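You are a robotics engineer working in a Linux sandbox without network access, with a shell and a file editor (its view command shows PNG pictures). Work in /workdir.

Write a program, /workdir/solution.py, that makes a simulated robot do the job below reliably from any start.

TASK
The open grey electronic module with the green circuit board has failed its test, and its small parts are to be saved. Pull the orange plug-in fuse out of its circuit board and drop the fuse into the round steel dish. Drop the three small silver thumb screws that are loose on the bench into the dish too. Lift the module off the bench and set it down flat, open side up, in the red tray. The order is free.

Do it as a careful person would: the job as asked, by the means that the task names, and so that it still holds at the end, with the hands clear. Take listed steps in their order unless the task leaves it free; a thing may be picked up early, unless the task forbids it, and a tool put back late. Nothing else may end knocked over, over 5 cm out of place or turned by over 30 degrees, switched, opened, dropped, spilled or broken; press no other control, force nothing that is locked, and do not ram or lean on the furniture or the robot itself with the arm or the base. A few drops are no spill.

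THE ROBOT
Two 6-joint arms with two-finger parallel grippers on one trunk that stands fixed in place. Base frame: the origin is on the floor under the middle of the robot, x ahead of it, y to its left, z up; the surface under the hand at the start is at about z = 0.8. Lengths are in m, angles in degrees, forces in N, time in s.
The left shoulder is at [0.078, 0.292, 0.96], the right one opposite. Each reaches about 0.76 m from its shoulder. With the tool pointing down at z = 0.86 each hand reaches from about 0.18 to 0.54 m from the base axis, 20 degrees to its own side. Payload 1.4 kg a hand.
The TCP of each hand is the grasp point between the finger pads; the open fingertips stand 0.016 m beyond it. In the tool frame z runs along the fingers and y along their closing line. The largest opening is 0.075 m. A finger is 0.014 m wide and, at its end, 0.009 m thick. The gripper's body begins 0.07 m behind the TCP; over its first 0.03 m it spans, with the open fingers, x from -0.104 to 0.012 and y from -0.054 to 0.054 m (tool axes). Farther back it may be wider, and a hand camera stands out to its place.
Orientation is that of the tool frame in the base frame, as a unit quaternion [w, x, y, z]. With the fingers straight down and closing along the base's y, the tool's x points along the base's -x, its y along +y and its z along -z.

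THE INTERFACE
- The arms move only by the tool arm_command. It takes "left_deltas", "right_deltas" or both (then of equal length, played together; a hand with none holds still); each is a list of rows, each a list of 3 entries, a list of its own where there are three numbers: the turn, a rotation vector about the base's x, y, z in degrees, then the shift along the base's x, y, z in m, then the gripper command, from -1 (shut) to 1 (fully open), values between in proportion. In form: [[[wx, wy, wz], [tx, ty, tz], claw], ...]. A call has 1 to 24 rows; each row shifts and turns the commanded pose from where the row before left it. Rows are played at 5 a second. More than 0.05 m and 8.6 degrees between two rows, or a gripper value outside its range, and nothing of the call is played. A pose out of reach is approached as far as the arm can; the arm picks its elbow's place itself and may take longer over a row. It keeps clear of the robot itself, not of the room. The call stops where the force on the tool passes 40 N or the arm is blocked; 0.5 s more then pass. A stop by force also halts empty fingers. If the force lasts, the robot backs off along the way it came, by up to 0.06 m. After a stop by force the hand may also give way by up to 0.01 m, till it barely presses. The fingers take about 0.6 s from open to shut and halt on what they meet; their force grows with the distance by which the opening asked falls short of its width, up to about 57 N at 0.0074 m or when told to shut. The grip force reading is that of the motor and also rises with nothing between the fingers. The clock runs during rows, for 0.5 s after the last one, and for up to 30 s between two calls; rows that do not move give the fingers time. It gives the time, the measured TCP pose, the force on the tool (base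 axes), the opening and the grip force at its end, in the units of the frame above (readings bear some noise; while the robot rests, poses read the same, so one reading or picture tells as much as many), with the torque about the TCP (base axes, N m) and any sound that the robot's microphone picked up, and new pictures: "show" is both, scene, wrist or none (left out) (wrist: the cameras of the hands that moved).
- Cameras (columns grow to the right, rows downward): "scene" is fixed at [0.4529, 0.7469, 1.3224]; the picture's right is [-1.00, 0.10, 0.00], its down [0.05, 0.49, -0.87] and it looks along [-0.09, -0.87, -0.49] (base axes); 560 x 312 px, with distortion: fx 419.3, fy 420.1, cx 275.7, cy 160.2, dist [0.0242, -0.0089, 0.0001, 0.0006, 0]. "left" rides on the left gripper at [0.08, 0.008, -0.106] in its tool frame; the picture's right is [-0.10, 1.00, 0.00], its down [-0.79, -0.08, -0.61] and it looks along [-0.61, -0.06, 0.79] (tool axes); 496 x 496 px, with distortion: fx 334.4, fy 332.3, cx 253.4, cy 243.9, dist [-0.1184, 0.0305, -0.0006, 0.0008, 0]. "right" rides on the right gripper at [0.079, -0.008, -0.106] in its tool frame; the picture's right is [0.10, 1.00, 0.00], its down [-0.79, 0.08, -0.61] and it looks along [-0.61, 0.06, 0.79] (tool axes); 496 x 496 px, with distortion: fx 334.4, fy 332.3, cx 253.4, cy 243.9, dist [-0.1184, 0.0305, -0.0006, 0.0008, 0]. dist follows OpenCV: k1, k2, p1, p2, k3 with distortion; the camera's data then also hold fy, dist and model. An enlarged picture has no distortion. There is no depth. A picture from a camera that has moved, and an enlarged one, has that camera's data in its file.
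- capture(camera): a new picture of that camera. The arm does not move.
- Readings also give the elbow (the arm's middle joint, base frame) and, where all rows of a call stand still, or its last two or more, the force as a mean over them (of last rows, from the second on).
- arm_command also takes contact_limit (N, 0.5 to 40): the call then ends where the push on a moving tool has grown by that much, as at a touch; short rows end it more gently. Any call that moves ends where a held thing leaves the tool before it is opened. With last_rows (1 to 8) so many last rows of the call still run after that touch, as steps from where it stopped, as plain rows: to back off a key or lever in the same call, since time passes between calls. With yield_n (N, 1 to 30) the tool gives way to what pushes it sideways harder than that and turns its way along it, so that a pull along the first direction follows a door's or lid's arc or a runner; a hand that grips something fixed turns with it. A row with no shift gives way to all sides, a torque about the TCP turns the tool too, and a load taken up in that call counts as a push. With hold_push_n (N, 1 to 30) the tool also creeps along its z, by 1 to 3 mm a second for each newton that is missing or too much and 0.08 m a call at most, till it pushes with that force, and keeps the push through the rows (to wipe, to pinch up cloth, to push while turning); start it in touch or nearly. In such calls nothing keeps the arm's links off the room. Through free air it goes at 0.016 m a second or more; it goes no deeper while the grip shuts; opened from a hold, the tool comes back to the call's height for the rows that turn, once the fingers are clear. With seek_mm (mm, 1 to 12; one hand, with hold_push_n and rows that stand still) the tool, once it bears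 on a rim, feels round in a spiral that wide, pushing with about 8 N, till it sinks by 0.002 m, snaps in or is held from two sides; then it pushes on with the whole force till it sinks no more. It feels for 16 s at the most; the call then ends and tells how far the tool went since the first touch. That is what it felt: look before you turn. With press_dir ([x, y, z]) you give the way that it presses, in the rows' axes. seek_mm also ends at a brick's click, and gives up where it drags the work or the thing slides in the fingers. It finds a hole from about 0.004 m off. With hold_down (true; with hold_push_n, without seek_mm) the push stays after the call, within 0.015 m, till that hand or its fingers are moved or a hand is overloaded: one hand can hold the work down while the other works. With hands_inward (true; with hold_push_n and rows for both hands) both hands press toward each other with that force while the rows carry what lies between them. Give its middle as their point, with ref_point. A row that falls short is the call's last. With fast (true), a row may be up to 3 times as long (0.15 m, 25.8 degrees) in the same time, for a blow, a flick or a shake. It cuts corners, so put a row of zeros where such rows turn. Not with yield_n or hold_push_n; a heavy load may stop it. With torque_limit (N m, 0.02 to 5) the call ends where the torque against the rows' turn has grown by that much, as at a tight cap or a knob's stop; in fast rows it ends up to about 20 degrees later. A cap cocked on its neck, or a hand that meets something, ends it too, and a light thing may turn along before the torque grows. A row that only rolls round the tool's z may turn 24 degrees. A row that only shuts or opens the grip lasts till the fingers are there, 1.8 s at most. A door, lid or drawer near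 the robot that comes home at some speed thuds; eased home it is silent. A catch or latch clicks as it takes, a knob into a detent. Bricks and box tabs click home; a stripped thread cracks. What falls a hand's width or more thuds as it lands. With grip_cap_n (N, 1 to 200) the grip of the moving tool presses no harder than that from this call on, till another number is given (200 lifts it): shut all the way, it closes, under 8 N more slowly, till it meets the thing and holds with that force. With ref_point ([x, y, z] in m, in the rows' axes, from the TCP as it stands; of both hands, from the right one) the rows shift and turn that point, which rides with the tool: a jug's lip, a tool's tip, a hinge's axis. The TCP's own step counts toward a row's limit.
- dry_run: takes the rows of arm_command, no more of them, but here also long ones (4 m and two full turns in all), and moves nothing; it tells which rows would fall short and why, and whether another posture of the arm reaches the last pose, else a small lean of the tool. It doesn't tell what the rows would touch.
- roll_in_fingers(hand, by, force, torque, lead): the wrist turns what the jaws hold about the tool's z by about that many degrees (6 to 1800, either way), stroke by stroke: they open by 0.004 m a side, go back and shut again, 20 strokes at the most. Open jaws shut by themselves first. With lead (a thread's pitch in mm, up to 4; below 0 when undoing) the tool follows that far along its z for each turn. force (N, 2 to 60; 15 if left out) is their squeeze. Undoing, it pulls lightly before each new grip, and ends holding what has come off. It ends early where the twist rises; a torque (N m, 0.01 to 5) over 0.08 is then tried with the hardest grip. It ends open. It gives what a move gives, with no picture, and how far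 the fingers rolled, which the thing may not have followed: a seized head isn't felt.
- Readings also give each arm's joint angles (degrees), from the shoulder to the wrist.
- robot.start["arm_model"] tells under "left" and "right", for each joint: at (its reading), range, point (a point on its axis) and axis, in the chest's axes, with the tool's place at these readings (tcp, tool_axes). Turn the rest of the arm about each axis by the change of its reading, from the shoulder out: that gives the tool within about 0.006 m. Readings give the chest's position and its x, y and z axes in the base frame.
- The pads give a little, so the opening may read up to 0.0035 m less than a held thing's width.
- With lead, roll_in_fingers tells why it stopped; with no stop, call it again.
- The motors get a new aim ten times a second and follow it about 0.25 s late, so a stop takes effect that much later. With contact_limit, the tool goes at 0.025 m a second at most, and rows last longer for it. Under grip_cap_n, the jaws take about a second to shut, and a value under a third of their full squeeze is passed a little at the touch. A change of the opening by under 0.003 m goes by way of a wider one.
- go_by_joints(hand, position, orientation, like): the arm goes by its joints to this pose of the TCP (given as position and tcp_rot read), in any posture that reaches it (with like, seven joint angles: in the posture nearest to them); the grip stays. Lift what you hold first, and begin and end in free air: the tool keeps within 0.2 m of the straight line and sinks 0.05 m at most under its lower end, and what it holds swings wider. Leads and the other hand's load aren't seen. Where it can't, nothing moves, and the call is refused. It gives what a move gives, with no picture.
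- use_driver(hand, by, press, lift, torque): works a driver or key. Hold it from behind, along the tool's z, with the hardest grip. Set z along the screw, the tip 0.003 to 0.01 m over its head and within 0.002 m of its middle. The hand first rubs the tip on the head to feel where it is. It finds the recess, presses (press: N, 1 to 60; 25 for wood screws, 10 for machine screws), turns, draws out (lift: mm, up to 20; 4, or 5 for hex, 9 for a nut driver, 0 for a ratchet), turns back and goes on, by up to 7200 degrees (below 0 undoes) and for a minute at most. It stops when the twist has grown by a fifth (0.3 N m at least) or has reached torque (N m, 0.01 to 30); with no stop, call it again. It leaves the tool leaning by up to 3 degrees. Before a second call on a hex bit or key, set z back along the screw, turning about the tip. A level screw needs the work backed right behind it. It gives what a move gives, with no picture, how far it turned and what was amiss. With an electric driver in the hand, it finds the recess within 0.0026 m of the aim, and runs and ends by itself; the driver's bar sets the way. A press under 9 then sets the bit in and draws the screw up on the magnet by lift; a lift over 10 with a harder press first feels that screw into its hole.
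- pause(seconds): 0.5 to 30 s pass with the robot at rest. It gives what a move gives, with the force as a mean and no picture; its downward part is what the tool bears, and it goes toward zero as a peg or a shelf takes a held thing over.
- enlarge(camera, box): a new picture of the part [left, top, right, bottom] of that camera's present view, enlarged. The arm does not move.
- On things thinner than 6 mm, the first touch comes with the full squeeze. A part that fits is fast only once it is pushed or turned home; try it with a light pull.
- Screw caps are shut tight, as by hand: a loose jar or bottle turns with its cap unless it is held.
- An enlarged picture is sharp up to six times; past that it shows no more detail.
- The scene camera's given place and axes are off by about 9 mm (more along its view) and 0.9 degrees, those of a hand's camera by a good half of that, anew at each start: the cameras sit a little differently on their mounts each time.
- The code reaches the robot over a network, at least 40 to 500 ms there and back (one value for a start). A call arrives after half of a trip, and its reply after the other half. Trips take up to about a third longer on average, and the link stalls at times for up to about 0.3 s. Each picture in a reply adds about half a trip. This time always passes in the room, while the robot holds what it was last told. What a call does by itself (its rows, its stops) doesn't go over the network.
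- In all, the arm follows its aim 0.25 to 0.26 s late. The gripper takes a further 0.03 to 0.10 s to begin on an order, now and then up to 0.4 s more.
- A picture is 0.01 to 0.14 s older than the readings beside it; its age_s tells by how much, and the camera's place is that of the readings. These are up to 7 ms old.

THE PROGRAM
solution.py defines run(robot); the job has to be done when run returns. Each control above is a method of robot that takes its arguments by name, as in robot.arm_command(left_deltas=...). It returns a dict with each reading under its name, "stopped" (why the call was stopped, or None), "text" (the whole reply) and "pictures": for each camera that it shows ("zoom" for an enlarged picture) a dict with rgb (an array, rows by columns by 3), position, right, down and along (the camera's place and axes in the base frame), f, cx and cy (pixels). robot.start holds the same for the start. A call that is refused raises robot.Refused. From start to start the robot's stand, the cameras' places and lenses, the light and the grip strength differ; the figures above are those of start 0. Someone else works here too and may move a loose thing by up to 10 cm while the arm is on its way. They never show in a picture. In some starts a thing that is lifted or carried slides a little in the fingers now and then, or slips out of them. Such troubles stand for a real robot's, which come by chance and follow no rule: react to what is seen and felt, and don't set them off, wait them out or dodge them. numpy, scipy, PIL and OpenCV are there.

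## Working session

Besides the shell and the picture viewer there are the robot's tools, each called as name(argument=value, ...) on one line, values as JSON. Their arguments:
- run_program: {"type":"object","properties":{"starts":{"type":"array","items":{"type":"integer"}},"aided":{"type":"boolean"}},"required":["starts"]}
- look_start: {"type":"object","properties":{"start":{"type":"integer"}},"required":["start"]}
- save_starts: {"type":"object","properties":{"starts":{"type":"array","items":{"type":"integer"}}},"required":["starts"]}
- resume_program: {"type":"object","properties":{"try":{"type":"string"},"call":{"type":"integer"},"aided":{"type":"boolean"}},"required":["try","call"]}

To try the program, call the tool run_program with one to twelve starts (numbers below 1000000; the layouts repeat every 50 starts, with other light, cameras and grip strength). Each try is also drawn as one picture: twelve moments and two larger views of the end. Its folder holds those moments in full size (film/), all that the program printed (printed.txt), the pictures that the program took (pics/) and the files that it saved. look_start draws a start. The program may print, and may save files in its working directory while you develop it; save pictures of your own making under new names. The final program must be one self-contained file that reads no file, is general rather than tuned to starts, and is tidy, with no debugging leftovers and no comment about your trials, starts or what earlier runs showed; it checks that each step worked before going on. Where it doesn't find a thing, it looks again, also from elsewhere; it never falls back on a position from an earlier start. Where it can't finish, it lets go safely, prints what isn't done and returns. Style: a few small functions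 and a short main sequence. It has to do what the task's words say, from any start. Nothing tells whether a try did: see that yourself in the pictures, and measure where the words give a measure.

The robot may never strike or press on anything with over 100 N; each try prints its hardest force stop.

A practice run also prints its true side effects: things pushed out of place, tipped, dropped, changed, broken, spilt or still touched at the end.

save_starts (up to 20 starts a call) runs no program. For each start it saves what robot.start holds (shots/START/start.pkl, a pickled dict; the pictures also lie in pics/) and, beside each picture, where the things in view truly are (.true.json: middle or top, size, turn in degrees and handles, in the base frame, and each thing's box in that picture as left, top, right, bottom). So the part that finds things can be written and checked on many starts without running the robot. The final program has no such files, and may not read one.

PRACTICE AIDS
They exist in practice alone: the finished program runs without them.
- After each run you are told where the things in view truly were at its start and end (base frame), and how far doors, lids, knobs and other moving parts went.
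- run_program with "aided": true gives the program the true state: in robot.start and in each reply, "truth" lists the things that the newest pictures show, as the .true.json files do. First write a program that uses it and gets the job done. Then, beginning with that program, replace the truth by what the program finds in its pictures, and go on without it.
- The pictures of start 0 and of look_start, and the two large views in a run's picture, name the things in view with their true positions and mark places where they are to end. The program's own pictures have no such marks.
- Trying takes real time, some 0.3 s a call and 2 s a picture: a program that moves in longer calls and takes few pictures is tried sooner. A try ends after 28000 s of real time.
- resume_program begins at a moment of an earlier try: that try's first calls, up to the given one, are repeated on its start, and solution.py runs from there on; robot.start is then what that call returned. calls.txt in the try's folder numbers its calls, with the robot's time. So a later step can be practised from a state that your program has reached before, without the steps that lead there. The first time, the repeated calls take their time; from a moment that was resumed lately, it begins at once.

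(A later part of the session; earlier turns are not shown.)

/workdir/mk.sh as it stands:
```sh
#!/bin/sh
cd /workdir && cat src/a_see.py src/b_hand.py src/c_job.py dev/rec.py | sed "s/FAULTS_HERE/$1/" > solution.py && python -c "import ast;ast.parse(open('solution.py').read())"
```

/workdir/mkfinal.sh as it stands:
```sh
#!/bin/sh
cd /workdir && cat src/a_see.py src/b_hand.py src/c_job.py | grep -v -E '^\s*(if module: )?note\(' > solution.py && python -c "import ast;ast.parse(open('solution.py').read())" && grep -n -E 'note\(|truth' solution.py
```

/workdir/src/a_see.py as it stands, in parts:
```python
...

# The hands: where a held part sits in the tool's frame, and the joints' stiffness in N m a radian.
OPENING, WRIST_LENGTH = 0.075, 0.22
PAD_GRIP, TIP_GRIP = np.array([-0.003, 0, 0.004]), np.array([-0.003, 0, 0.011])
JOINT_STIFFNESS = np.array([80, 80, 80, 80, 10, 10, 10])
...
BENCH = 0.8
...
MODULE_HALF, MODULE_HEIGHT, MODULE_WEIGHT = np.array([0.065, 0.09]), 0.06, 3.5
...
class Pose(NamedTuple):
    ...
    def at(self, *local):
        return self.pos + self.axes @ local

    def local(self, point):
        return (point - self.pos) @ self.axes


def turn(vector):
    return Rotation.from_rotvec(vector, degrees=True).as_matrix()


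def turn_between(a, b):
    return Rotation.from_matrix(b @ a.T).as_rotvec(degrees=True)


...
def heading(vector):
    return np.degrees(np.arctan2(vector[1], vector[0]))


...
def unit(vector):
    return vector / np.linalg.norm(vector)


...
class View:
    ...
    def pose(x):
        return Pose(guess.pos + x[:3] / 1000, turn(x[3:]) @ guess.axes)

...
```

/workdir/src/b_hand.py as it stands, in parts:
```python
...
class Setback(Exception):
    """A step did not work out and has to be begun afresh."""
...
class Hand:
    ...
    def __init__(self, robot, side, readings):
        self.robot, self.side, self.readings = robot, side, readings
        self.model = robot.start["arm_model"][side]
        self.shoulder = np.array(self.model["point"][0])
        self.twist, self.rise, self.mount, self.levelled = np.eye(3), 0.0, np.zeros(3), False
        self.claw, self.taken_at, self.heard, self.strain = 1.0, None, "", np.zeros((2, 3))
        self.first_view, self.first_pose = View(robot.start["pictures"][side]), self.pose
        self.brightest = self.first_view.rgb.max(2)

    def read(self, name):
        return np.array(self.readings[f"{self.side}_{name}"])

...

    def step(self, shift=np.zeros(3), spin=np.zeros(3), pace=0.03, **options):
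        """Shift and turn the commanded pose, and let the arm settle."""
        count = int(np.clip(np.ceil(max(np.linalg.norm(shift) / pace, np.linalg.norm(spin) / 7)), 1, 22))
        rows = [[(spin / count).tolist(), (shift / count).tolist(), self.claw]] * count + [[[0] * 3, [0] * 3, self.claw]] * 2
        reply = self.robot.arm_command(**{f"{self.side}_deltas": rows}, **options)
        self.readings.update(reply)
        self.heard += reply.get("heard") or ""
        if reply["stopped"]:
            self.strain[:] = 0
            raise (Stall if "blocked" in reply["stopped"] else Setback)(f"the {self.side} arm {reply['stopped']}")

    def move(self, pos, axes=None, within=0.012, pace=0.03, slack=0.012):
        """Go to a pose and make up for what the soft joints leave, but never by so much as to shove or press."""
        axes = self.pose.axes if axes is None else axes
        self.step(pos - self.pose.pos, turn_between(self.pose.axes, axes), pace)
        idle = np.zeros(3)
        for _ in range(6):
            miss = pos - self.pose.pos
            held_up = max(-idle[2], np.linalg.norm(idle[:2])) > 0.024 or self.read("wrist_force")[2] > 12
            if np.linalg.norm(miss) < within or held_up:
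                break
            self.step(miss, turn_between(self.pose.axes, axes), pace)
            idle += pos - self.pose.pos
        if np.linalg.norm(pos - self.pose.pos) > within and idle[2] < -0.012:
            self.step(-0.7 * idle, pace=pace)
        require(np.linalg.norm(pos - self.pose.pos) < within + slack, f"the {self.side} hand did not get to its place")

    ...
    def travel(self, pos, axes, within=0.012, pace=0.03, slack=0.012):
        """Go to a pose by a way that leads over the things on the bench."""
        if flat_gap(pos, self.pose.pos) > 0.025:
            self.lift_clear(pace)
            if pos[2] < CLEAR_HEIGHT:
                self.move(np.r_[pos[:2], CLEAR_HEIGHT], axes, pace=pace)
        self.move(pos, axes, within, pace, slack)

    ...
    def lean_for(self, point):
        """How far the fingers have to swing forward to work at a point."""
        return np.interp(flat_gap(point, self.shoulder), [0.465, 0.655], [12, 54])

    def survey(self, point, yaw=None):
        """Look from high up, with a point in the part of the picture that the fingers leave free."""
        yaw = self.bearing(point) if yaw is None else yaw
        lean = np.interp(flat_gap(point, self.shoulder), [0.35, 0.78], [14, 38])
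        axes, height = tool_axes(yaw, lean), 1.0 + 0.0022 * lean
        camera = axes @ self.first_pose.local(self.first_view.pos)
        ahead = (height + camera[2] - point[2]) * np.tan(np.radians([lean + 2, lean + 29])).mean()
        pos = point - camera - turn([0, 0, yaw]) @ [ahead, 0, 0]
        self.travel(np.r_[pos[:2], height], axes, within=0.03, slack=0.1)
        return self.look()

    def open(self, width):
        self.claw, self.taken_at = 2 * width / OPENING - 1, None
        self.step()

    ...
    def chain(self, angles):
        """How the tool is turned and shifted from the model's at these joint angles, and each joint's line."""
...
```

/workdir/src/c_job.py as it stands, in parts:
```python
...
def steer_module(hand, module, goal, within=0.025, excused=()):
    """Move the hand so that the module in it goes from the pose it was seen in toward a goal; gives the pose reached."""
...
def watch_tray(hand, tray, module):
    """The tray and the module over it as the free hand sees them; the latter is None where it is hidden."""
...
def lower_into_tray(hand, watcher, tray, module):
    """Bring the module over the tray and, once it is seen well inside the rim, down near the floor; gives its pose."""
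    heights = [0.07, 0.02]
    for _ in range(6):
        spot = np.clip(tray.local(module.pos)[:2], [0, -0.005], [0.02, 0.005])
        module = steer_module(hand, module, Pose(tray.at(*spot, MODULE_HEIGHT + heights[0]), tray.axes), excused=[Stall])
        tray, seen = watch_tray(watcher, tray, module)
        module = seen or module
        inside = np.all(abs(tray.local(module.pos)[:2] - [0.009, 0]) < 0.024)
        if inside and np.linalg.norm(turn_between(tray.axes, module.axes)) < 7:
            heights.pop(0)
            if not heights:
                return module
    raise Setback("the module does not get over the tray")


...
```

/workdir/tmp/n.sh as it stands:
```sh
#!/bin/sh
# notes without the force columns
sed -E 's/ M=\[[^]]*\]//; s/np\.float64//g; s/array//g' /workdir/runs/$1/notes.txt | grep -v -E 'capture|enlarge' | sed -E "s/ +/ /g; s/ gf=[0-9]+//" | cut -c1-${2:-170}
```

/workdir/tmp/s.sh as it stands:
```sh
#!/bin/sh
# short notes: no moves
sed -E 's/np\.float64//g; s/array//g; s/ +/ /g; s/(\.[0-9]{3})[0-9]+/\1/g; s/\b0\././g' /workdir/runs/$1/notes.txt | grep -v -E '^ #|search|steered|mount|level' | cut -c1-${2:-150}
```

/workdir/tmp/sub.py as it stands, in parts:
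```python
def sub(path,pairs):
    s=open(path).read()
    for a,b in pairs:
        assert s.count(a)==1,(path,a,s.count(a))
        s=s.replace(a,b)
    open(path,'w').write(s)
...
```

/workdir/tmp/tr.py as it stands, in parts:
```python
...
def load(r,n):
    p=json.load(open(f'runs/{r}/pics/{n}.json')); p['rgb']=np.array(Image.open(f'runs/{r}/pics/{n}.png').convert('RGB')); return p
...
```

```bash
cd /workdir; grep -E '^E|Trace|Error|Setback|Stall' runs/031_start2132/notes.txt | cut -c1-150; python - <<'E'
import pickle,numpy as np
m=pickle.load(open('/workdir/runs/031_start2132/log.pkl','rb'))[0][2]['arm_model']['left']
for k,v in m.items(): print(k,np.round(v,3).tolist())
E
```

```text
E 78 0 [ 579.6 -289.3  894.2] 78.0 [ 456.2 -300.7  840.7] [ 0.6 -1.3  2.5]
E 78 1 [ 579.2 -288.8  888.1] 77.8 [ 455.6 -300.5  835.2] [ 0.8 -0.8  2.4]
E 78 2 [ 580.  -288.8  883.7] 77.9 [ 456.4 -300.4  830.6] [ 0.  -1.4  1.9]
E 78 3 [ 579.7 -288.5  879. ] 77.9 [ 456.1 -300.1  825.9] [-0.1 -0.3  2.5]
E 78 4 [ 580.8 -288.3  880. ] 78.5 [ 457.9 -299.9  825.5] [-1.2 -1.2  5.7]
E 78 5 [ 581.4 -288.5  880.8] 79.1 [ 459.  -300.4  825.1] [-4.9 -0.5 11.7]
E 68 0 [ 580.2 -289.3  893.3] 67.1 [ 449.  -301.4  864.1] [-3.3 -0.2  1.3]
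E 68 1 [ 581.1 -288.9  889.4] 67.3 [ 450.  -301.   859.8] [-1.1 -0.1  1.8]
E 68 2 [ 582.7 -289.4  886.8] 67.6 [ 451.7 -301.5  856.5] [-1.5  0.8  3.3]
E 68 3 [ 583.4 -288.6  882.2] 67.6 [ 452.4 -301.1  852. ] [-0.3  0.6  1.4]
E 68 4 [ 584.1 -288.9  877.4] 67.7 [ 453.2 -301.   846.9] [-0.4 -0.3  2.6]
E 68 5 [ 584.2 -289.3  872. ] 67.6 [ 453.2 -301.4  841.7] [0.2 0.5 1.2]
E 68 6 [ 583.6 -289.2  867.7] 67.7 [ 452.7 -300.9  837.2] [0.7 1.1 2.1]
E 68 7 [ 583.4 -289.1  861.3] 67.6 [ 452.4 -301.2  831. ] [-0.7 -0.1  1.9]
E 68 8 [ 583.8 -289.2  856.2] 67.7 [ 452.9 -301.6  825.6] [-0.5  1.1  2.3]
E 68 9 [ 583.9 -289.1  853. ] 67.7 [ 453.  -301.5  822.4] [0.  0.2 1.5]
E 68 10 [ 583.9 -289.   852.8] 67.9 [ 453.1 -301.1  821.9] [-1.9 -0.3  7.2]
E 68 11 [ 583.9 -288.8  852.4] 67.9 [ 453.1 -300.9  821.5] [-5.4  0.4 13.3]
at [-32.93, 5.2, 0.0, 87.66, 86.79, 90.65, -32.92]
range [[-148.0, 173.0], [-88.0, 118.0], [0.0, 0.0], [2.0, 175.0], [-88.0, 88.0], [2.0, 178.0], [-118.0, 118.0]]
point [[0.06, 0.3, -0.041], [0.077, 0.311, 0.0], [0.077, 0.311, 0.0], [0.097, 0.324, 0.263], [0.305, 0.458, 0.311], [0.338, 0.48, 0.237], [0.305, 0.459, 0.201]]
axis [[0.0, 0.0, -1.0], [-0.544, 0.839, 0.0], [0.0, 0.0, 0.0], [-0.544, 0.839, 0.0], [-0.544, 0.839, 0.0], [0.839, 0.544, 0.006], [0.001, -0.013, 1.0]]Traceback (most recent call last):
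  File "<stdin>", line 3, in <module>
    return _wrapfunc(a, 'round', decimals=decimals, out=out)
    return _wrapit(obj, method, *args, **kwds)
    result = getattr(arr, method)(*args, **kwds)
numpy._core._exceptions._UFuncOutputCastingError: Cannot cast ufunc 'multiply' output from dtype('float64') to dtype('bool') with casting rule 'same_kind'
```

```bash
cd /workdir; cat > tmp/stretch.py <<'E'
import sys,pickle,glob,numpy as np,re
rows=[]
for run in [r for p in sys.argv[1:] for r in sorted(glob.glob(f'runs/{p}*'))]:
    try: L=pickle.load(open(run+'/log.pkl','rb'))
    except Exception: continue
    tray=[t['centre'] for t in L[0][2].get('truth',[]) if 'tray' in t['name']]
    for i,(n,kw,r) in enumerate(L):
        if n!='arm_command': continue
        h='left' if 'left_deltas' in kw else 'right'
        p=r[h+'_position']; op=r[h+'_opening']
        kind=h[0]+('-survey' if p[2]>0.99 else '-module' if h=='left' and 0.002<op<0.006 else '-low')
        rows.append((kind,round(tray[0][0],2) if tray else 0,r[h+'_joint angles'][3],np.linalg.norm(r[h+'_wrist_force']),run,i,p))
for k in sorted({(r[0],r[1]) for r in rows}):
    s=sorted([r for r in rows if (r[0],r[1])==k],key=lambda r:r[2]); per={}
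    for r in s: per.setdefault(r[4],r[2])
    print(k,'least J4 per run:',[round(v) for v in per.values()][:14],s[0][4][5:],s[0][5],s[0][6])
for lo in (10,25,30,35,40,45,50,60,70):
    f=[r[3] for r in rows if lo<=r[2]<lo+(15 if lo==10 else 5 if lo<50 else 10)]
    if f: print('J4',lo,len(f),np.percentile(f,[50,90,100]).round())
E
python tmp/stretch.py 020 021 022 024 025 030
```

```text
('l-low', 0.63) least J4 per run: [57, 58, 59, 60, 61, 62] 021_start37 325 [0.6162, 0.1548, 0.9242]
('l-low', 0.68) least J4 per run: [54, 54, 56, 56, 59, 59, 62] 021_start35 152 [0.5899, 0.2533, 0.9608]
('l-low', 0.73) least J4 per run: [16, 23, 34, 37, 38, 40, 44, 60] 022_start36 111 [0.6934, 0.1878, 0.9414]
('l-module', 0.63) least J4 per run: [51, 53, 55, 58, 59, 60] 022_start33 109 [0.6314, 0.1668, 0.9274]
('l-module', 0.68) least J4 per run: [44, 52, 54, 55, 56, 58, 60] 021_start35 161 [0.6899, 0.2169, 0.9208]
('l-module', 0.73) least J4 per run: [19, 21, 23, 32, 33, 35, 35, 134] 025_start43 87 [0.7222, 0.1705, 0.8946]
('l-survey', 0.63) least J4 per run: [53, 69, 74, 75, 75, 76] 022_start33 92 [0.459, 0.1196, 1.0546]
('l-survey', 0.68) least J4 per run: [42, 55, 67, 70, 70, 71, 73] 021_start35 145 [0.5021, 0.1813, 1.0581]
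('l-survey', 0.73) least J4 per run: [16, 16, 45, 63, 63, 64, 65, 65] 030_start2132 109 [0.5225, 0.0627, 1.0814]
('r-low', 0.63) least J4 per run: [58, 63, 64, 68, 72, 73] 025_start41 161 [0.4925, -0.1598, 0.9142]
('r-low', 0.68) least J4 per run: [55, 60, 61, 61, 62, 62, 63] 022_start30 212 [0.544, -0.2115, 0.9114]
('r-low', 0.73) least J4 per run: [55, 56, 58, 61, 63, 65, 65, 89] 022_start36 156 [0.4807, -0.0322, 0.9212]
('r-survey', 0.63) least J4 per run: [30, 41, 41, 44, 45, 50] 025_start41 69 [0.4847, -0.0436, 1.0794]
('r-survey', 0.68) least J4 per run: [32, 40, 41, 41, 43, 44, 46] 022_start30 67 [0.4821, -0.0377, 1.0771]
('r-survey', 0.73) least J4 per run: [40, 42, 42, 44, 45, 46, 46, 47] 025_start40 8 [0.3696, 0.079, 1.0775]
J4 10 11 [ 7. 14. 28.]
J4 25 31 [ 6. 14. 16.]
J4 30 10 [11. 20. 20.]
J4 35 17 [ 8. 13. 21.]
J4 40 47 [ 7. 11. 16.]
J4 45 54 [ 7.  9. 14.]
J4 50 217 [ 6.  8. 14.]
J4 60 418 [ 3.  7. 14.]
J4 70 669 [ 3.  6. 18.]
```

```bash
cd /workdir; cat > solution.py <<'E'
def run(robot):
    def show(r): print(r['left_position'], r['left_joint angles'], r['left_wrist_force'], (r['stopped'] or '')[:70])
    show(robot.start)
    for k in range(2):
        show(robot.arm_command(left_deltas=[[[0, -6, 0], [0, 0, 0.008], -0.15]] * 2 + [[[0] * 3, [0] * 3, -0.15]] * 2))
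E
sed -n '120,127p' runs/030_start2132/calls.txt
```

```text
120 207.7 s arm_command
121 209.0 s arm_command
122 210.4 s arm_command
123 211.6 s arm_command
124 215.3 s arm_command
125 216.5 s arm_command
126 218.0 s arm_command
127 219.2 s arm_command
```

resume_program(try="030_start2132", call=126)

```text
start 2132: the program ran to its end; ended at 219 s after 2 calls; force stops 7, the hardest at 40 N; side effects: none; picture: runs/032_start2132/film.png
truly, at the start (base frame, m): electronic module middle [0.488, 0.17, 0.83], turned -90.0 degrees; plug-in fuse middle [0.496, 0.13, 0.828], turned -90.0 degrees; steel parts dish middle [0.48, -0.04, 0.821], turned -90.0 degrees; lid thumb screw middle [0.43, -0.17, 0.813], turned -90.0 degrees; lid thumb screw middle [0.51, -0.18, 0.813], turned -90.0 degrees; lid thumb screw middle [0.59, -0.16, 0.813], turned -90.0 degrees; reject tray middle [0.73, 0.07, 0.82], turned -90.0 degrees; left bench drawer middle [0.47, -0.15, 0.675], slid to 0.0 (shut 0.0, open 0.36)
truly, at the end (base frame, m): electronic module middle [0.724, 0.078, 0.834], turned -90.0 degrees; plug-in fuse middle [0.488, -0.048, 0.819], turned -131.0 degrees; steel parts dish middle [0.48, -0.04, 0.821], turned -90.0 degrees; lid thumb screw middle [0.43, -0.17, 0.813], turned -90.0 degrees; lid thumb screw middle [0.51, -0.18, 0.813], turned -90.0 degrees; lid thumb screw middle [0.59, -0.16, 0.813], turned -90.0 degrees; reject tray middle [0.731, 0.07, 0.82], turned -90.0 degrees; module lid middle [0.99, 0.12, 0.81], turned -90.0 degrees; left bench drawer middle [0.47, -0.15, 0.675], slid to 0.0 (shut 0.0, open 0.36); ink pad middle [0.91, -0.215, 0.808], turned -90.0 degrees
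truly, parts that move: left bench drawer slides from 0 (shut) to 360 (open) mm: 0 at the start, 0 to 0 on the way, 0 at the end
[0.7071, 0.1726, 0.902] [13.5, 68.3, 0.0, 26.7, 38.0, 101.3, 7.6] [13.5, -2.9, 0.6] stopped in row 3 (left hand): the force on the tool passed its limit a
[0.706, 0.175, 0.9028] [13.8, 54.5, 0.0, 59.3, 9.6, 103.0, 5.9] [15.5, -2.9, -1.2] 
[0.7107, 0.1733, 0.9388] [14.4, 47.4, 0.0, 75.6, -14.4, 104.6, 3.5] [8.5, -1.1, -0.6]
```

```bash
cd /workdir; cp -r src src_029; python - <<'E'
import sys; sys.path.insert(0,'tmp')
from sub import *
sub('src/a_see.py',[('''# The hands: where a held part sits in the tool's frame, and the joints' stiffness in N m a radian.
OPENING, WRIST_LENGTH = 0.075, 0.22
''','''# The hands: where a held part sits in the tool's frame, and the joints' stiffness in N m a radian. With the wrist
# beyond its reach from the shoulder, the elbow is so straight that the joints' friction reads as a large force.
OPENING, WRIST_LENGTH, WRIST_REACH = 0.075, 0.22, 0.497
''')])
sub('src/b_hand.py',[('''        self.brightest = self.first_view.rgb.max(2)
''','''        self.camera, self.brightest = self.first_pose.local(self.first_view.pos), self.first_view.rgb.max(2)
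'''),('''        axes = self.pose.axes if axes is None else axes
        self.step(pos''','''        axes = self.eased(pos, self.pose.axes if axes is None else axes)
        self.step(pos'''),
('''    def step(self, shift''','''    def overreach(self, pos, axes):
        """How far, and which way, the wrist is beyond its reach with the tool in a pose."""
        tcp, _, lines = self.chain(self.read("joint angles"))
        shoulder, wrist = (self.pose.pos + lines[joint][0] - tcp for joint in (1, 4))
        arm = pos + axes @ self.pose.local(wrist) - shoulder
        return unit(arm) * max(np.linalg.norm(arm) - WRIST_REACH, 0)

    def eased(self, pos, axes):
        """These axes, leaned forward till the wrist is within its reach or the camera nears the bench."""
        nod = turn(turn([0, 0, heading(axes[:, 2])]) @ [0, -1, 0])
        for _ in range(15):
            if self.overreach(pos, axes).any() and (pos + nod @ axes @ self.camera)[2] > BENCH + 0.032:
                axes = nod @ axes
        return axes

    def step(self, shift'''),
('''[0.465, 0.655], [12, 54])''','''[0.465, 0.668], [12, 57])'''),
('''        camera = axes @ self.first_pose.local(self.first_view.pos)
''','''        camera = axes @ self.camera
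'''),
('''        pos = point - camera - turn([0, 0, yaw]) @ [ahead, 0, 0]
        self.travel(np.r_[pos[:2], height], axes, within=0.03, slack=0.1)
''','''        pos = np.r_[(point - camera - turn([0, 0, yaw]) @ [ahead, 0, 0])[:2], height]
        self.travel(pos - self.overreach(pos, axes), axes, within=0.03, slack=0.1)
''')])
s=open('src/c_job.py').read()
a=s.index('    heights = [0.07, 0.02]'); b=s.index('    raise Setback("the module does not get over the tray")')
s=s[:a]+'''    stages = [(0.07, 15), (0.02, 7)]
    for _ in range(6):
        height, most_askew = stages[0]
        spot = np.clip(tray.local(module.pos)[:2], [0, -0.005], [0.004, 0.008])
        module = steer_module(hand, module, Pose(tray.at(*spot, MODULE_HEIGHT + height), tray.axes), excused=[Stall])
        tray, seen = watch_tray(watcher, tray, module)
        module = seen or module
        inside = np.all(abs(tray.local(module.pos)[:2] - [0.009, 0]) < 0.024)
        if inside and np.linalg.norm(turn_between(tray.axes, module.axes)) < most_askew:
            stages.pop(0)
            if not stages:
                return module
'''+s[b:]
open('src/c_job.py','w').write(s)
E
./mk.sh; python - <<'E'
import pickle
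for r in ('025_start40','025_start42','030_start2132'):
    m=pickle.load(open(f'/workdir/runs/{r}/log.pkl','rb'))[0][2]['arm_model']
    import numpy as np
    for h in ('left','right'):
        P=np.array(m[h]['point']); print(h,np.linalg.norm(P[3]-P[1]).round(4),np.linalg.norm(P[4]-P[3]).round(4),np.linalg.norm(m[h]['tcp']-P[4]).round(4))
E
```

```text
left 0.264 0.2522 0.2443
right 0.264 0.2522 0.2443
left 0.264 0.2522 0.2442
right 0.264 0.2522 0.2443
left 0.264 0.2522 0.2442
right 0.264 0.2523 0.2444
```

run_program(starts=[2132,40,43,827], aided=true)

```text
start 2132: the program ran to its end; ended at 289 s after 185 calls; force stops 0; side effects: none; picture: runs/033_start2132/film.png
truly, at the start (base frame, m): electronic module middle [0.488, 0.17, 0.83], turned -90.0 degrees; plug-in fuse middle [0.496, 0.13, 0.828], turned -90.0 degrees; steel parts dish middle [0.48, -0.04, 0.821], turned -90.0 degrees; lid thumb screw middle [0.43, -0.17, 0.813], turned -90.0 degrees; lid thumb screw middle [0.51, -0.18, 0.813], turned -90.0 degrees; lid thumb screw middle [0.59, -0.16, 0.813], turned -90.0 degrees; reject tray middle [0.73, 0.07, 0.82], turned -90.0 degrees; left bench drawer middle [0.47, -0.15, 0.675], slid to 0.0 (shut 0.0, open 0.36)
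truly, at the end (base frame, m): electronic module middle [0.721, 0.078, 0.834], turned -90.0 degrees; plug-in fuse middle [0.492, -0.051, 0.819], turned -130.0 degrees; steel parts dish middle [0.48, -0.04, 0.821], turned -90.0 degrees; lid thumb screw middle [0.467, -0.035, 0.827], turned -149.0 degrees; lid thumb screw middle [0.49, -0.036, 0.827], turned -49.0 degrees; lid thumb screw middle [0.536, -0.031, 0.82], turned 23.0 degrees; reject tray middle [0.73, 0.07, 0.82], turned -90.0 degrees; left bench drawer middle [0.47, -0.15, 0.675], slid to 0.0 (shut 0.0, open 0.36)
truly, parts that move: left bench drawer slides from 0 (shut) to 360 (open) mm: 0 at the start, 0 to 0 on the way, 0 at the end; contact pins slides from 0 (shut) to 2 (open) mm: -0 at the start, -0 to -0 on the way, -0 at the end; bench scale tare button slides from 0 (shut) to 2 (open) mm: -0 at the start, -0 to -0 on the way, -0 at the end; red nest clamp turns from -2 (shut) to 95 (open) degrees: 95 at the start, 95 to 95 on the way, 95 at the end

start 40: the program ran to its end; ended at 308 s after 183 calls; force stops 0; side effects: none; picture: runs/033_start40/film.png
truly, at the start (base frame, m): electronic module middle [0.488, 0.17, 0.83], turned -90.0 degrees; plug-in fuse middle [0.496, 0.13, 0.828], turned -90.0 degrees; steel parts dish middle [0.48, -0.04, 0.821], turned -90.0 degrees; lid thumb screw middle [0.43, -0.17, 0.813], turned -90.0 degrees; lid thumb screw middle [0.51, -0.18, 0.813], turned -90.0 degrees; lid thumb screw middle [0.59, -0.16, 0.813], turned -90.0 degrees; reject tray middle [0.73, 0.07, 0.82], turned -90.0 degrees; left bench drawer middle [0.47, -0.15, 0.675], slid to 0.0 (shut 0.0, open 0.36)
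truly, at the end (base frame, m): electronic module middle [0.724, 0.083, 0.834], turned -90.0 degrees; plug-in fuse middle [0.483, -0.046, 0.819], turned -143.0 degrees; steel parts dish middle [0.48, -0.04, 0.821], turned -90.0 degrees; lid thumb screw middle [0.442, -0.071, 0.82], turned -31.0 degrees; lid thumb screw middle [0.439, -0.053, 0.82], turned -70.0 degrees; lid thumb screw middle [0.521, -0.017, 0.82], turned -59.0 degrees; reject tray middle [0.73, 0.07, 0.82], turned -90.0 degrees; left bench drawer middle [0.47, -0.15, 0.675], slid to 0.0 (shut 0.0, open 0.36)
truly, parts that move: left bench drawer slides from 0 (shut) to 360 (open) mm: 0 at the start, 0 to 0 on the way, 0 at the end; contact pins slides from 0 (shut) to 2 (open) mm: -0 at the start, -0 to -0 on the way, -0 at the end; bench scale tare button slides from 0 (shut) to 2 (open) mm: -0 at the start, -0 to -0 on the way, -0 at the end

start 43: the program ran to its end; ended at 244 s after 176 calls; force stops 0; side effects: none; picture: runs/033_start43/film.png
truly, at the start (base frame, m): electronic module middle [0.488, 0.17, 0.83], turned -90.0 degrees; plug-in fuse middle [0.496, 0.13, 0.828], turned -90.0 degrees; steel parts dish middle [0.48, -0.04, 0.821], turned -90.0 degrees; lid thumb screw middle [0.43, -0.17, 0.813], turned -90.0 degrees; lid thumb screw middle [0.51, -0.18, 0.813], turned -90.0 degrees; lid thumb screw middle [0.59, -0.16, 0.813], turned -90.0 degrees; reject tray middle [0.73, 0.07, 0.82], turned -90.0 degrees; left bench drawer middle [0.47, -0.15, 0.675], slid to 0.0 (shut 0.0, open 0.36)
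truly, at the end (base frame, m): electronic module middle [0.724, 0.08, 0.834], turned -89.0 degrees; plug-in fuse middle [0.477, -0.043, 0.819], turned -137.0 degrees; steel parts dish middle [0.48, -0.04, 0.821], turned -90.0 degrees; lid thumb screw middle [0.498, -0.016, 0.82], turned -25.0 degrees; lid thumb screw middle [0.457, -0.074, 0.82], turned -57.0 degrees; lid thumb screw middle [0.529, -0.055, 0.82], turned 105.0 degrees; reject tray middle [0.73, 0.07, 0.82], turned -90.0 degrees; left bench drawer middle [0.47, -0.15, 0.675], slid to 0.0 (shut 0.0, open 0.36)
truly, parts that move: left bench drawer slides from 0 (shut) to 360 (open) mm: 0 at the start, 0 to 0 on the way, 0 at the end; contact pins slides from 0 (shut) to 2 (open) mm: -0 at the start, -0 to -0 on the way, -0 at the end; bench scale tare button slides from 0 (shut) to 2 (open) mm: -0 at the start, -0 to -0 on the way, -0 at the end

start 827: the program ran to its end; ended at 265 s after 185 calls; force stops 0; side effects: none; picture: runs/033_start827/film.png
truly, at the start (base frame, m): electronic module middle [0.488, 0.17, 0.83], turned -90.0 degrees; plug-in fuse middle [0.496, 0.13, 0.828], turned -90.0 degrees; steel parts dish middle [0.48, -0.04, 0.821], turned -90.0 degrees; lid thumb screw middle [0.43, -0.17, 0.813], turned -90.0 degrees; lid thumb screw middle [0.51, -0.18, 0.813], turned -90.0 degrees; lid thumb screw middle [0.59, -0.16, 0.813], turned -90.0 degrees; reject tray middle [0.73, 0.07, 0.82], turned -90.0 degrees
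truly, at the end (base frame, m): electronic module middle [0.718, 0.078, 0.834], turned -90.0 degrees; plug-in fuse middle [0.478, -0.043, 0.819], turned 164.0 degrees; steel parts dish middle [0.48, -0.04, 0.821], turned -90.0 degrees; lid thumb screw middle [0.484, -0.044, 0.83], turned -95.0 degrees; lid thumb screw middle [0.489, -0.01, 0.82], turned -32.0 degrees; lid thumb screw middle [0.52, -0.018, 0.82], turned 125.0 degrees; reject tray middle [0.73, 0.07, 0.82], turned -90.0 degrees; left bench drawer middle [0.47, -0.15, 0.675], slid to 0.0 (shut 0.0, open 0.36)
truly, parts that move: left bench drawer slides from 0 (shut) to 360 (open) mm: 0 at the start, 0 to 0 on the way, 0 at the end; contact pins slides from 0 (shut) to 2 (open) mm: -0 at the start, -0 to -0 on the way, -0 at the end; bench scale tare button slides from 0 (shut) to 2 (open) mm: -0 at the start, -0 to -0 on the way, -0 at the end
```

```bash
cd /workdir; python tmp/stretch.py 033; for s in 2132 827; do sh tmp/n.sh 033_start$s 165 | sed -n '/== stow_module/,/== save_loose/p' | grep -v -E 'track|search|steered' | sed -n '8,26p'; echo; done; for s in 40 43; do sh tmp/s.sh 033_start$s | grep -E 'watch|down'; done
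```

```text
('l-low', 0.73) least J4 per run: [46, 53, 55, 56] 033_start43 90 [0.7191, 0.1618, 0.909]
('l-module', 0.73) least J4 per run: [44, 45, 45, 47] 033_start43 81 [0.74, 0.1673, 0.9041]
('l-survey', 0.73) least J4 per run: [64, 64, 66, 67] 033_start40 19 [0.3704, 0.0254, 1.0577]
('r-low', 0.73) least J4 per run: [48, 59, 62, 65] 033_start827 179 [0.4874, -0.04, 0.9136]
('r-survey', 0.73) least J4 per run: [44, 45, 46, 48] 033_start40 11 [0.3709, 0.0662, 1.0706]
J4 40 4 [4. 8. 9.]
J4 45 20 [ 7. 10. 13.]
J4 50 65 [ 5.  8. 12.]
J4 60 112 [ 3.  7. 13.]
J4 70 119 [ 3.  6. 10.]
 #79 t=129 L d=[214.0, -84.0, -78.0] p=[490.1, 256.9, 923.0] rv=[0.0, -32.7, 0.6] F=[-4.0, 1.7, 0.2] op=31.6 
 #81 t=131 L d=[2.0, -3.0, -31.0] p=[496.2, 253.1, 892.2] rv=[-0.5, -60.5, 0.4] F=[2.1, 0.7, -0.3] op=31.6 
 #82 t=133 L d=[-7.0, 1.0, -36.0] p=[488.2, 254.3, 859.9] rv=[-0.5, -60.9, 0.4] F=[0.5, -0.3, 2.3] op=31.6 
 #83 t=135 L d=[0.0, 0.0, 0.0] p=[488.1, 254.9, 858.7] rv=[-0.4, -60.7, 0.7] F=[0.0, 0.0, 2.4] op=4.0 
 #84 t=137 L d=[18.0, -6.0, 28.0] p=[489.0, 254.5, 860.6] rv=[-0.7, -61.2, 0.7] F=[-2.1, 0.4, -1.4] op=4.0 
 #85 t=139 L d=[-0.0, -0.0, 70.0] p=[482.9, 256.3, 909.2] rv=[0.2, -58.2, -0.1] F=[0.8, -0.4, -7.8] op=4.0 
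 #86 t=141 L d=[7.0, -2.0, 21.0] p=[491.5, 255.0, 928.0] rv=[-0.4, -60.1, 0.8] F=[1.0, -0.5, -8.0] op=4.0 
 #87 t=147 L d=[245.0, -97.0, 5.0] p=[741.2, 161.9, 924.4] rv=[-1.9, -62.7, -1.3] F=[8.1, -1.1, -4.6] op=4.0 
 watch tray [0.7503 0.0631 0.803 ] -2.0 module [0.0086 0.0043 0.1181] [ 0.6 -0.5 -2.4] [([0.736, 0.079, 0.886], -93.0, 2)]
 #90 t=150 L d=[-9.0, -0.0, -39.0] p=[728.7, 160.0, 872.7] rv=[-1.2, -61.4, 0.4] F=[10.2, -2.3, -5.9] op=4.0 
 watch tray [0.7502 0.0629 0.803 ] -2.0 module [0.0072 0.0055 0.0621] [ 0.8 0.5 -1.1] [([0.726, 0.077, 0.835], -91.0, 1)]
 #93 t=153 L d=[0.0, 0.0, -5.0] p=[729.0, 159.8, 872.2] rv=[-1.3, -61.8, 0.6] F=[9.0, -2.8, -5.0] op=4.0 
 #94 t=155 L d=[-18.0, 6.0, -28.0] p=[722.3, 161.0, 869.4] rv=[-1.3, -60.5, 1.2] F=[7.6, -2.0, -4.8] op=4.0 
 down [([0.721, 0.078, 0.835], -90.0, 1)]
 #95 t=156 L d=[0.0, 0.0, 0.0] p=[723.8, 160.6, 877.1] rv=[-1.6, -61.3, 1.3] F=[4.0, -2.0, -3.6] op=24.8 
 #96 t=159 L d=[-10.0, 0.0, 60.0] p=[719.1, 159.3, 951.3] rv=[-2.3, -63.5, 1.6] F=[-0.2, 1.2, -2.0] op=24.8 
 #97 t=160 L d=[-6.0, 1.0, -14.0] p=[715.7, 159.5, 946.0] rv=[-2.0, -62.3, 1.4] F=[5.3, -0.1, -0.7] op=24.8 
 #98 t=165 L d=[-442.0, 184.0, 62.0] p=[272.6, 342.0, 1013.9] rv=[-0.3, -18.6, 0.3] F=[1.8, -0.2, 0.7] op=24.8 
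 watch tray [0.7512 0.0623 0.803 ] -2.5 module [0.0016 0.0078 0.0603] [-0.1 0.4 0. ] [([0.721, 0.078, 0.834], -90.0, 0)]

 #77 t=116 L d=[207.0, -83.0, -78.0] p=[481.8, 260.7, 920.6] rv=[0.0, -30.4, 3.4] F=[-4.5, 1.8, -0.1] op=31.8 
 #79 t=119 L d=[10.0, -6.0, -33.0] p=[498.3, 254.1, 889.2] rv=[0.4, -58.5, 3.7] F=[1.7, 0.3, 1.1] op=31.8 
 #80 t=121 L d=[-8.0, 0.0, -40.0] p=[489.6, 254.8, 851.6] rv=[0.2, -58.7, 3.6] F=[0.9, 1.9, 2.9] op=31.8 
 #81 t=123 L d=[0.0, 0.0, 0.0] p=[489.7, 253.3, 851.7] rv=[-0.4, -58.7, 4.1] F=[-0.5, 1.0, 1.5] op=3.8 
 #82 t=125 L d=[19.0, -6.0, 28.0] p=[490.8, 252.3, 853.3] rv=[-0.7, -59.2, 4.3] F=[-1.9, 0.9, -1.7] op=3.8 
 #83 t=127 L d=[0.0, 0.0, 68.0] p=[484.0, 256.7, 901.5] rv=[1.2, -56.3, 3.1] F=[0.4, 0.7, -7.7] op=3.8 
 #84 t=128 L d=[7.0, -4.0, 20.0] p=[491.0, 253.2, 917.1] rv=[1.0, -58.5, 3.7] F=[0.9, 0.4, -7.1] op=3.8 
 #85 t=134 L d=[233.0, -90.0, 8.0] p=[730.6, 164.0, 922.9] rv=[-2.2, -60.2, 1.1] F=[-10.8, 2.7, -6.1] op=3.8 
 watch tray [0.7404 0.0695 0.803 ] 0.0 module [0.0062 0.012 0.121 ] [ 1.1 -0.9 -2.8] [([0.726, 0.083, 0.894], -93.0, 2)]
 #88 t=136 L d=[-6.0, -5.0, -42.0] p=[722.0, 160.2, 880.1] rv=[-1.4, -59.2, 3.8] F=[4.1, -0.2, -2.8] op=3.8 
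 watch tray [0.7399 0.0695 0.803 ] 0.0 module [0.001 0.0082 0.0781] [ 0.5 0.2 -0.4] [([0.72, 0.079, 0.852], -90.0, 1)]
 #91 t=139 L d=[0.0, 0.0, -21.0] p=[721.3, 160.1, 866.3] rv=[-1.4, -59.6, 4.0] F=[0.6, 0.5, -2.8] op=3.8 
 #92 t=141 L d=[-19.0, 6.0, -28.0] p=[718.2, 160.0, 859.7] rv=[-1.6, -59.2, 4.4] F=[6.4, -1.0, -2.7] op=3.8 
 down [([0.718, 0.078, 0.834], -90.0, 0)]
 #93 t=143 L d=[0.0, 0.0, 0.0] p=[718.4, 159.5, 860.3] rv=[-1.8, -59.3, 4.9] F=[1.8, 0.3, -2.0] op=24.7 
 #94 t=145 L d=[-10.0, 0.0, 60.0] p=[712.3, 157.3, 925.8] rv=[-2.4, -60.2, 4.8] F=[1.0, -0.1, -2.5] op=24.7 
 #95 t=149 L d=[-435.0, 187.0, 74.0] p=[279.4, 342.0, 1015.7] rv=[-1.2, -17.5, 0.7] F=[1.7, -0.2, 0.7] op=24.7 
 watch tray [0.7402 0.07 0.803 ] 0.0 module [-0.0009 0.0081 0.0598] [-0.4 0.2 0.3] [([0.718, 0.078, 0.834], -90.0, 0)]
 #98 t=154 R d=[-211.0, -293.0, -76.0] p=[285.0, -349.0, 988.5] rv=[-0.1, -13.0, -0.5] F=[1.8, -0.2, 1.2] op=0.1 

 watch tray [.749 .066 .803 ] -1.0 module [.005 .009 .121] [ .8 -.3 -1.6] [([.736, .084, .891], -92.0, 2)]
 watch tray [.748 .066 .803 ] -.5 module [.011 .010 .059] [ .4 .5 -1.4] [([.729, .082, .837], -91.0, 1)]
 down [([.725, .082, .836], -90.0, 1)]
 watch tray [.748 .066 .803 ] -.5 module [.008 .012 .055] [-.7 .3 -.7] [([.724, .083, .834], -90.0, 0)]
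 watch tray [.743 .071 .803 ] .5 module [.013 .011 .117] [ .8 -4.6 -.4] [([.735, .083, .889], -90.0, 5)]
 watch tray [.744 .071 .803 ] .5 module [.003 .009 .085] [ .3 -1.4 .5] [([.724, .081, .858], -89.0, 2)]
 down [([.723, .08, .836], -89.0, 2)]
 watch tray [.743 .071 .803 ] .5 module [.005 .009 .060] [-.3 .1 .6] [([.724, .08, .834], -89.0, 0)]
```

```bash
cd /workdir; ./mkfinal.sh; cp solution.py final_v3.py; wc -l solution.py; awk 'length>130' solution.py | wc -l
```

```text
966 solution.py
0
```

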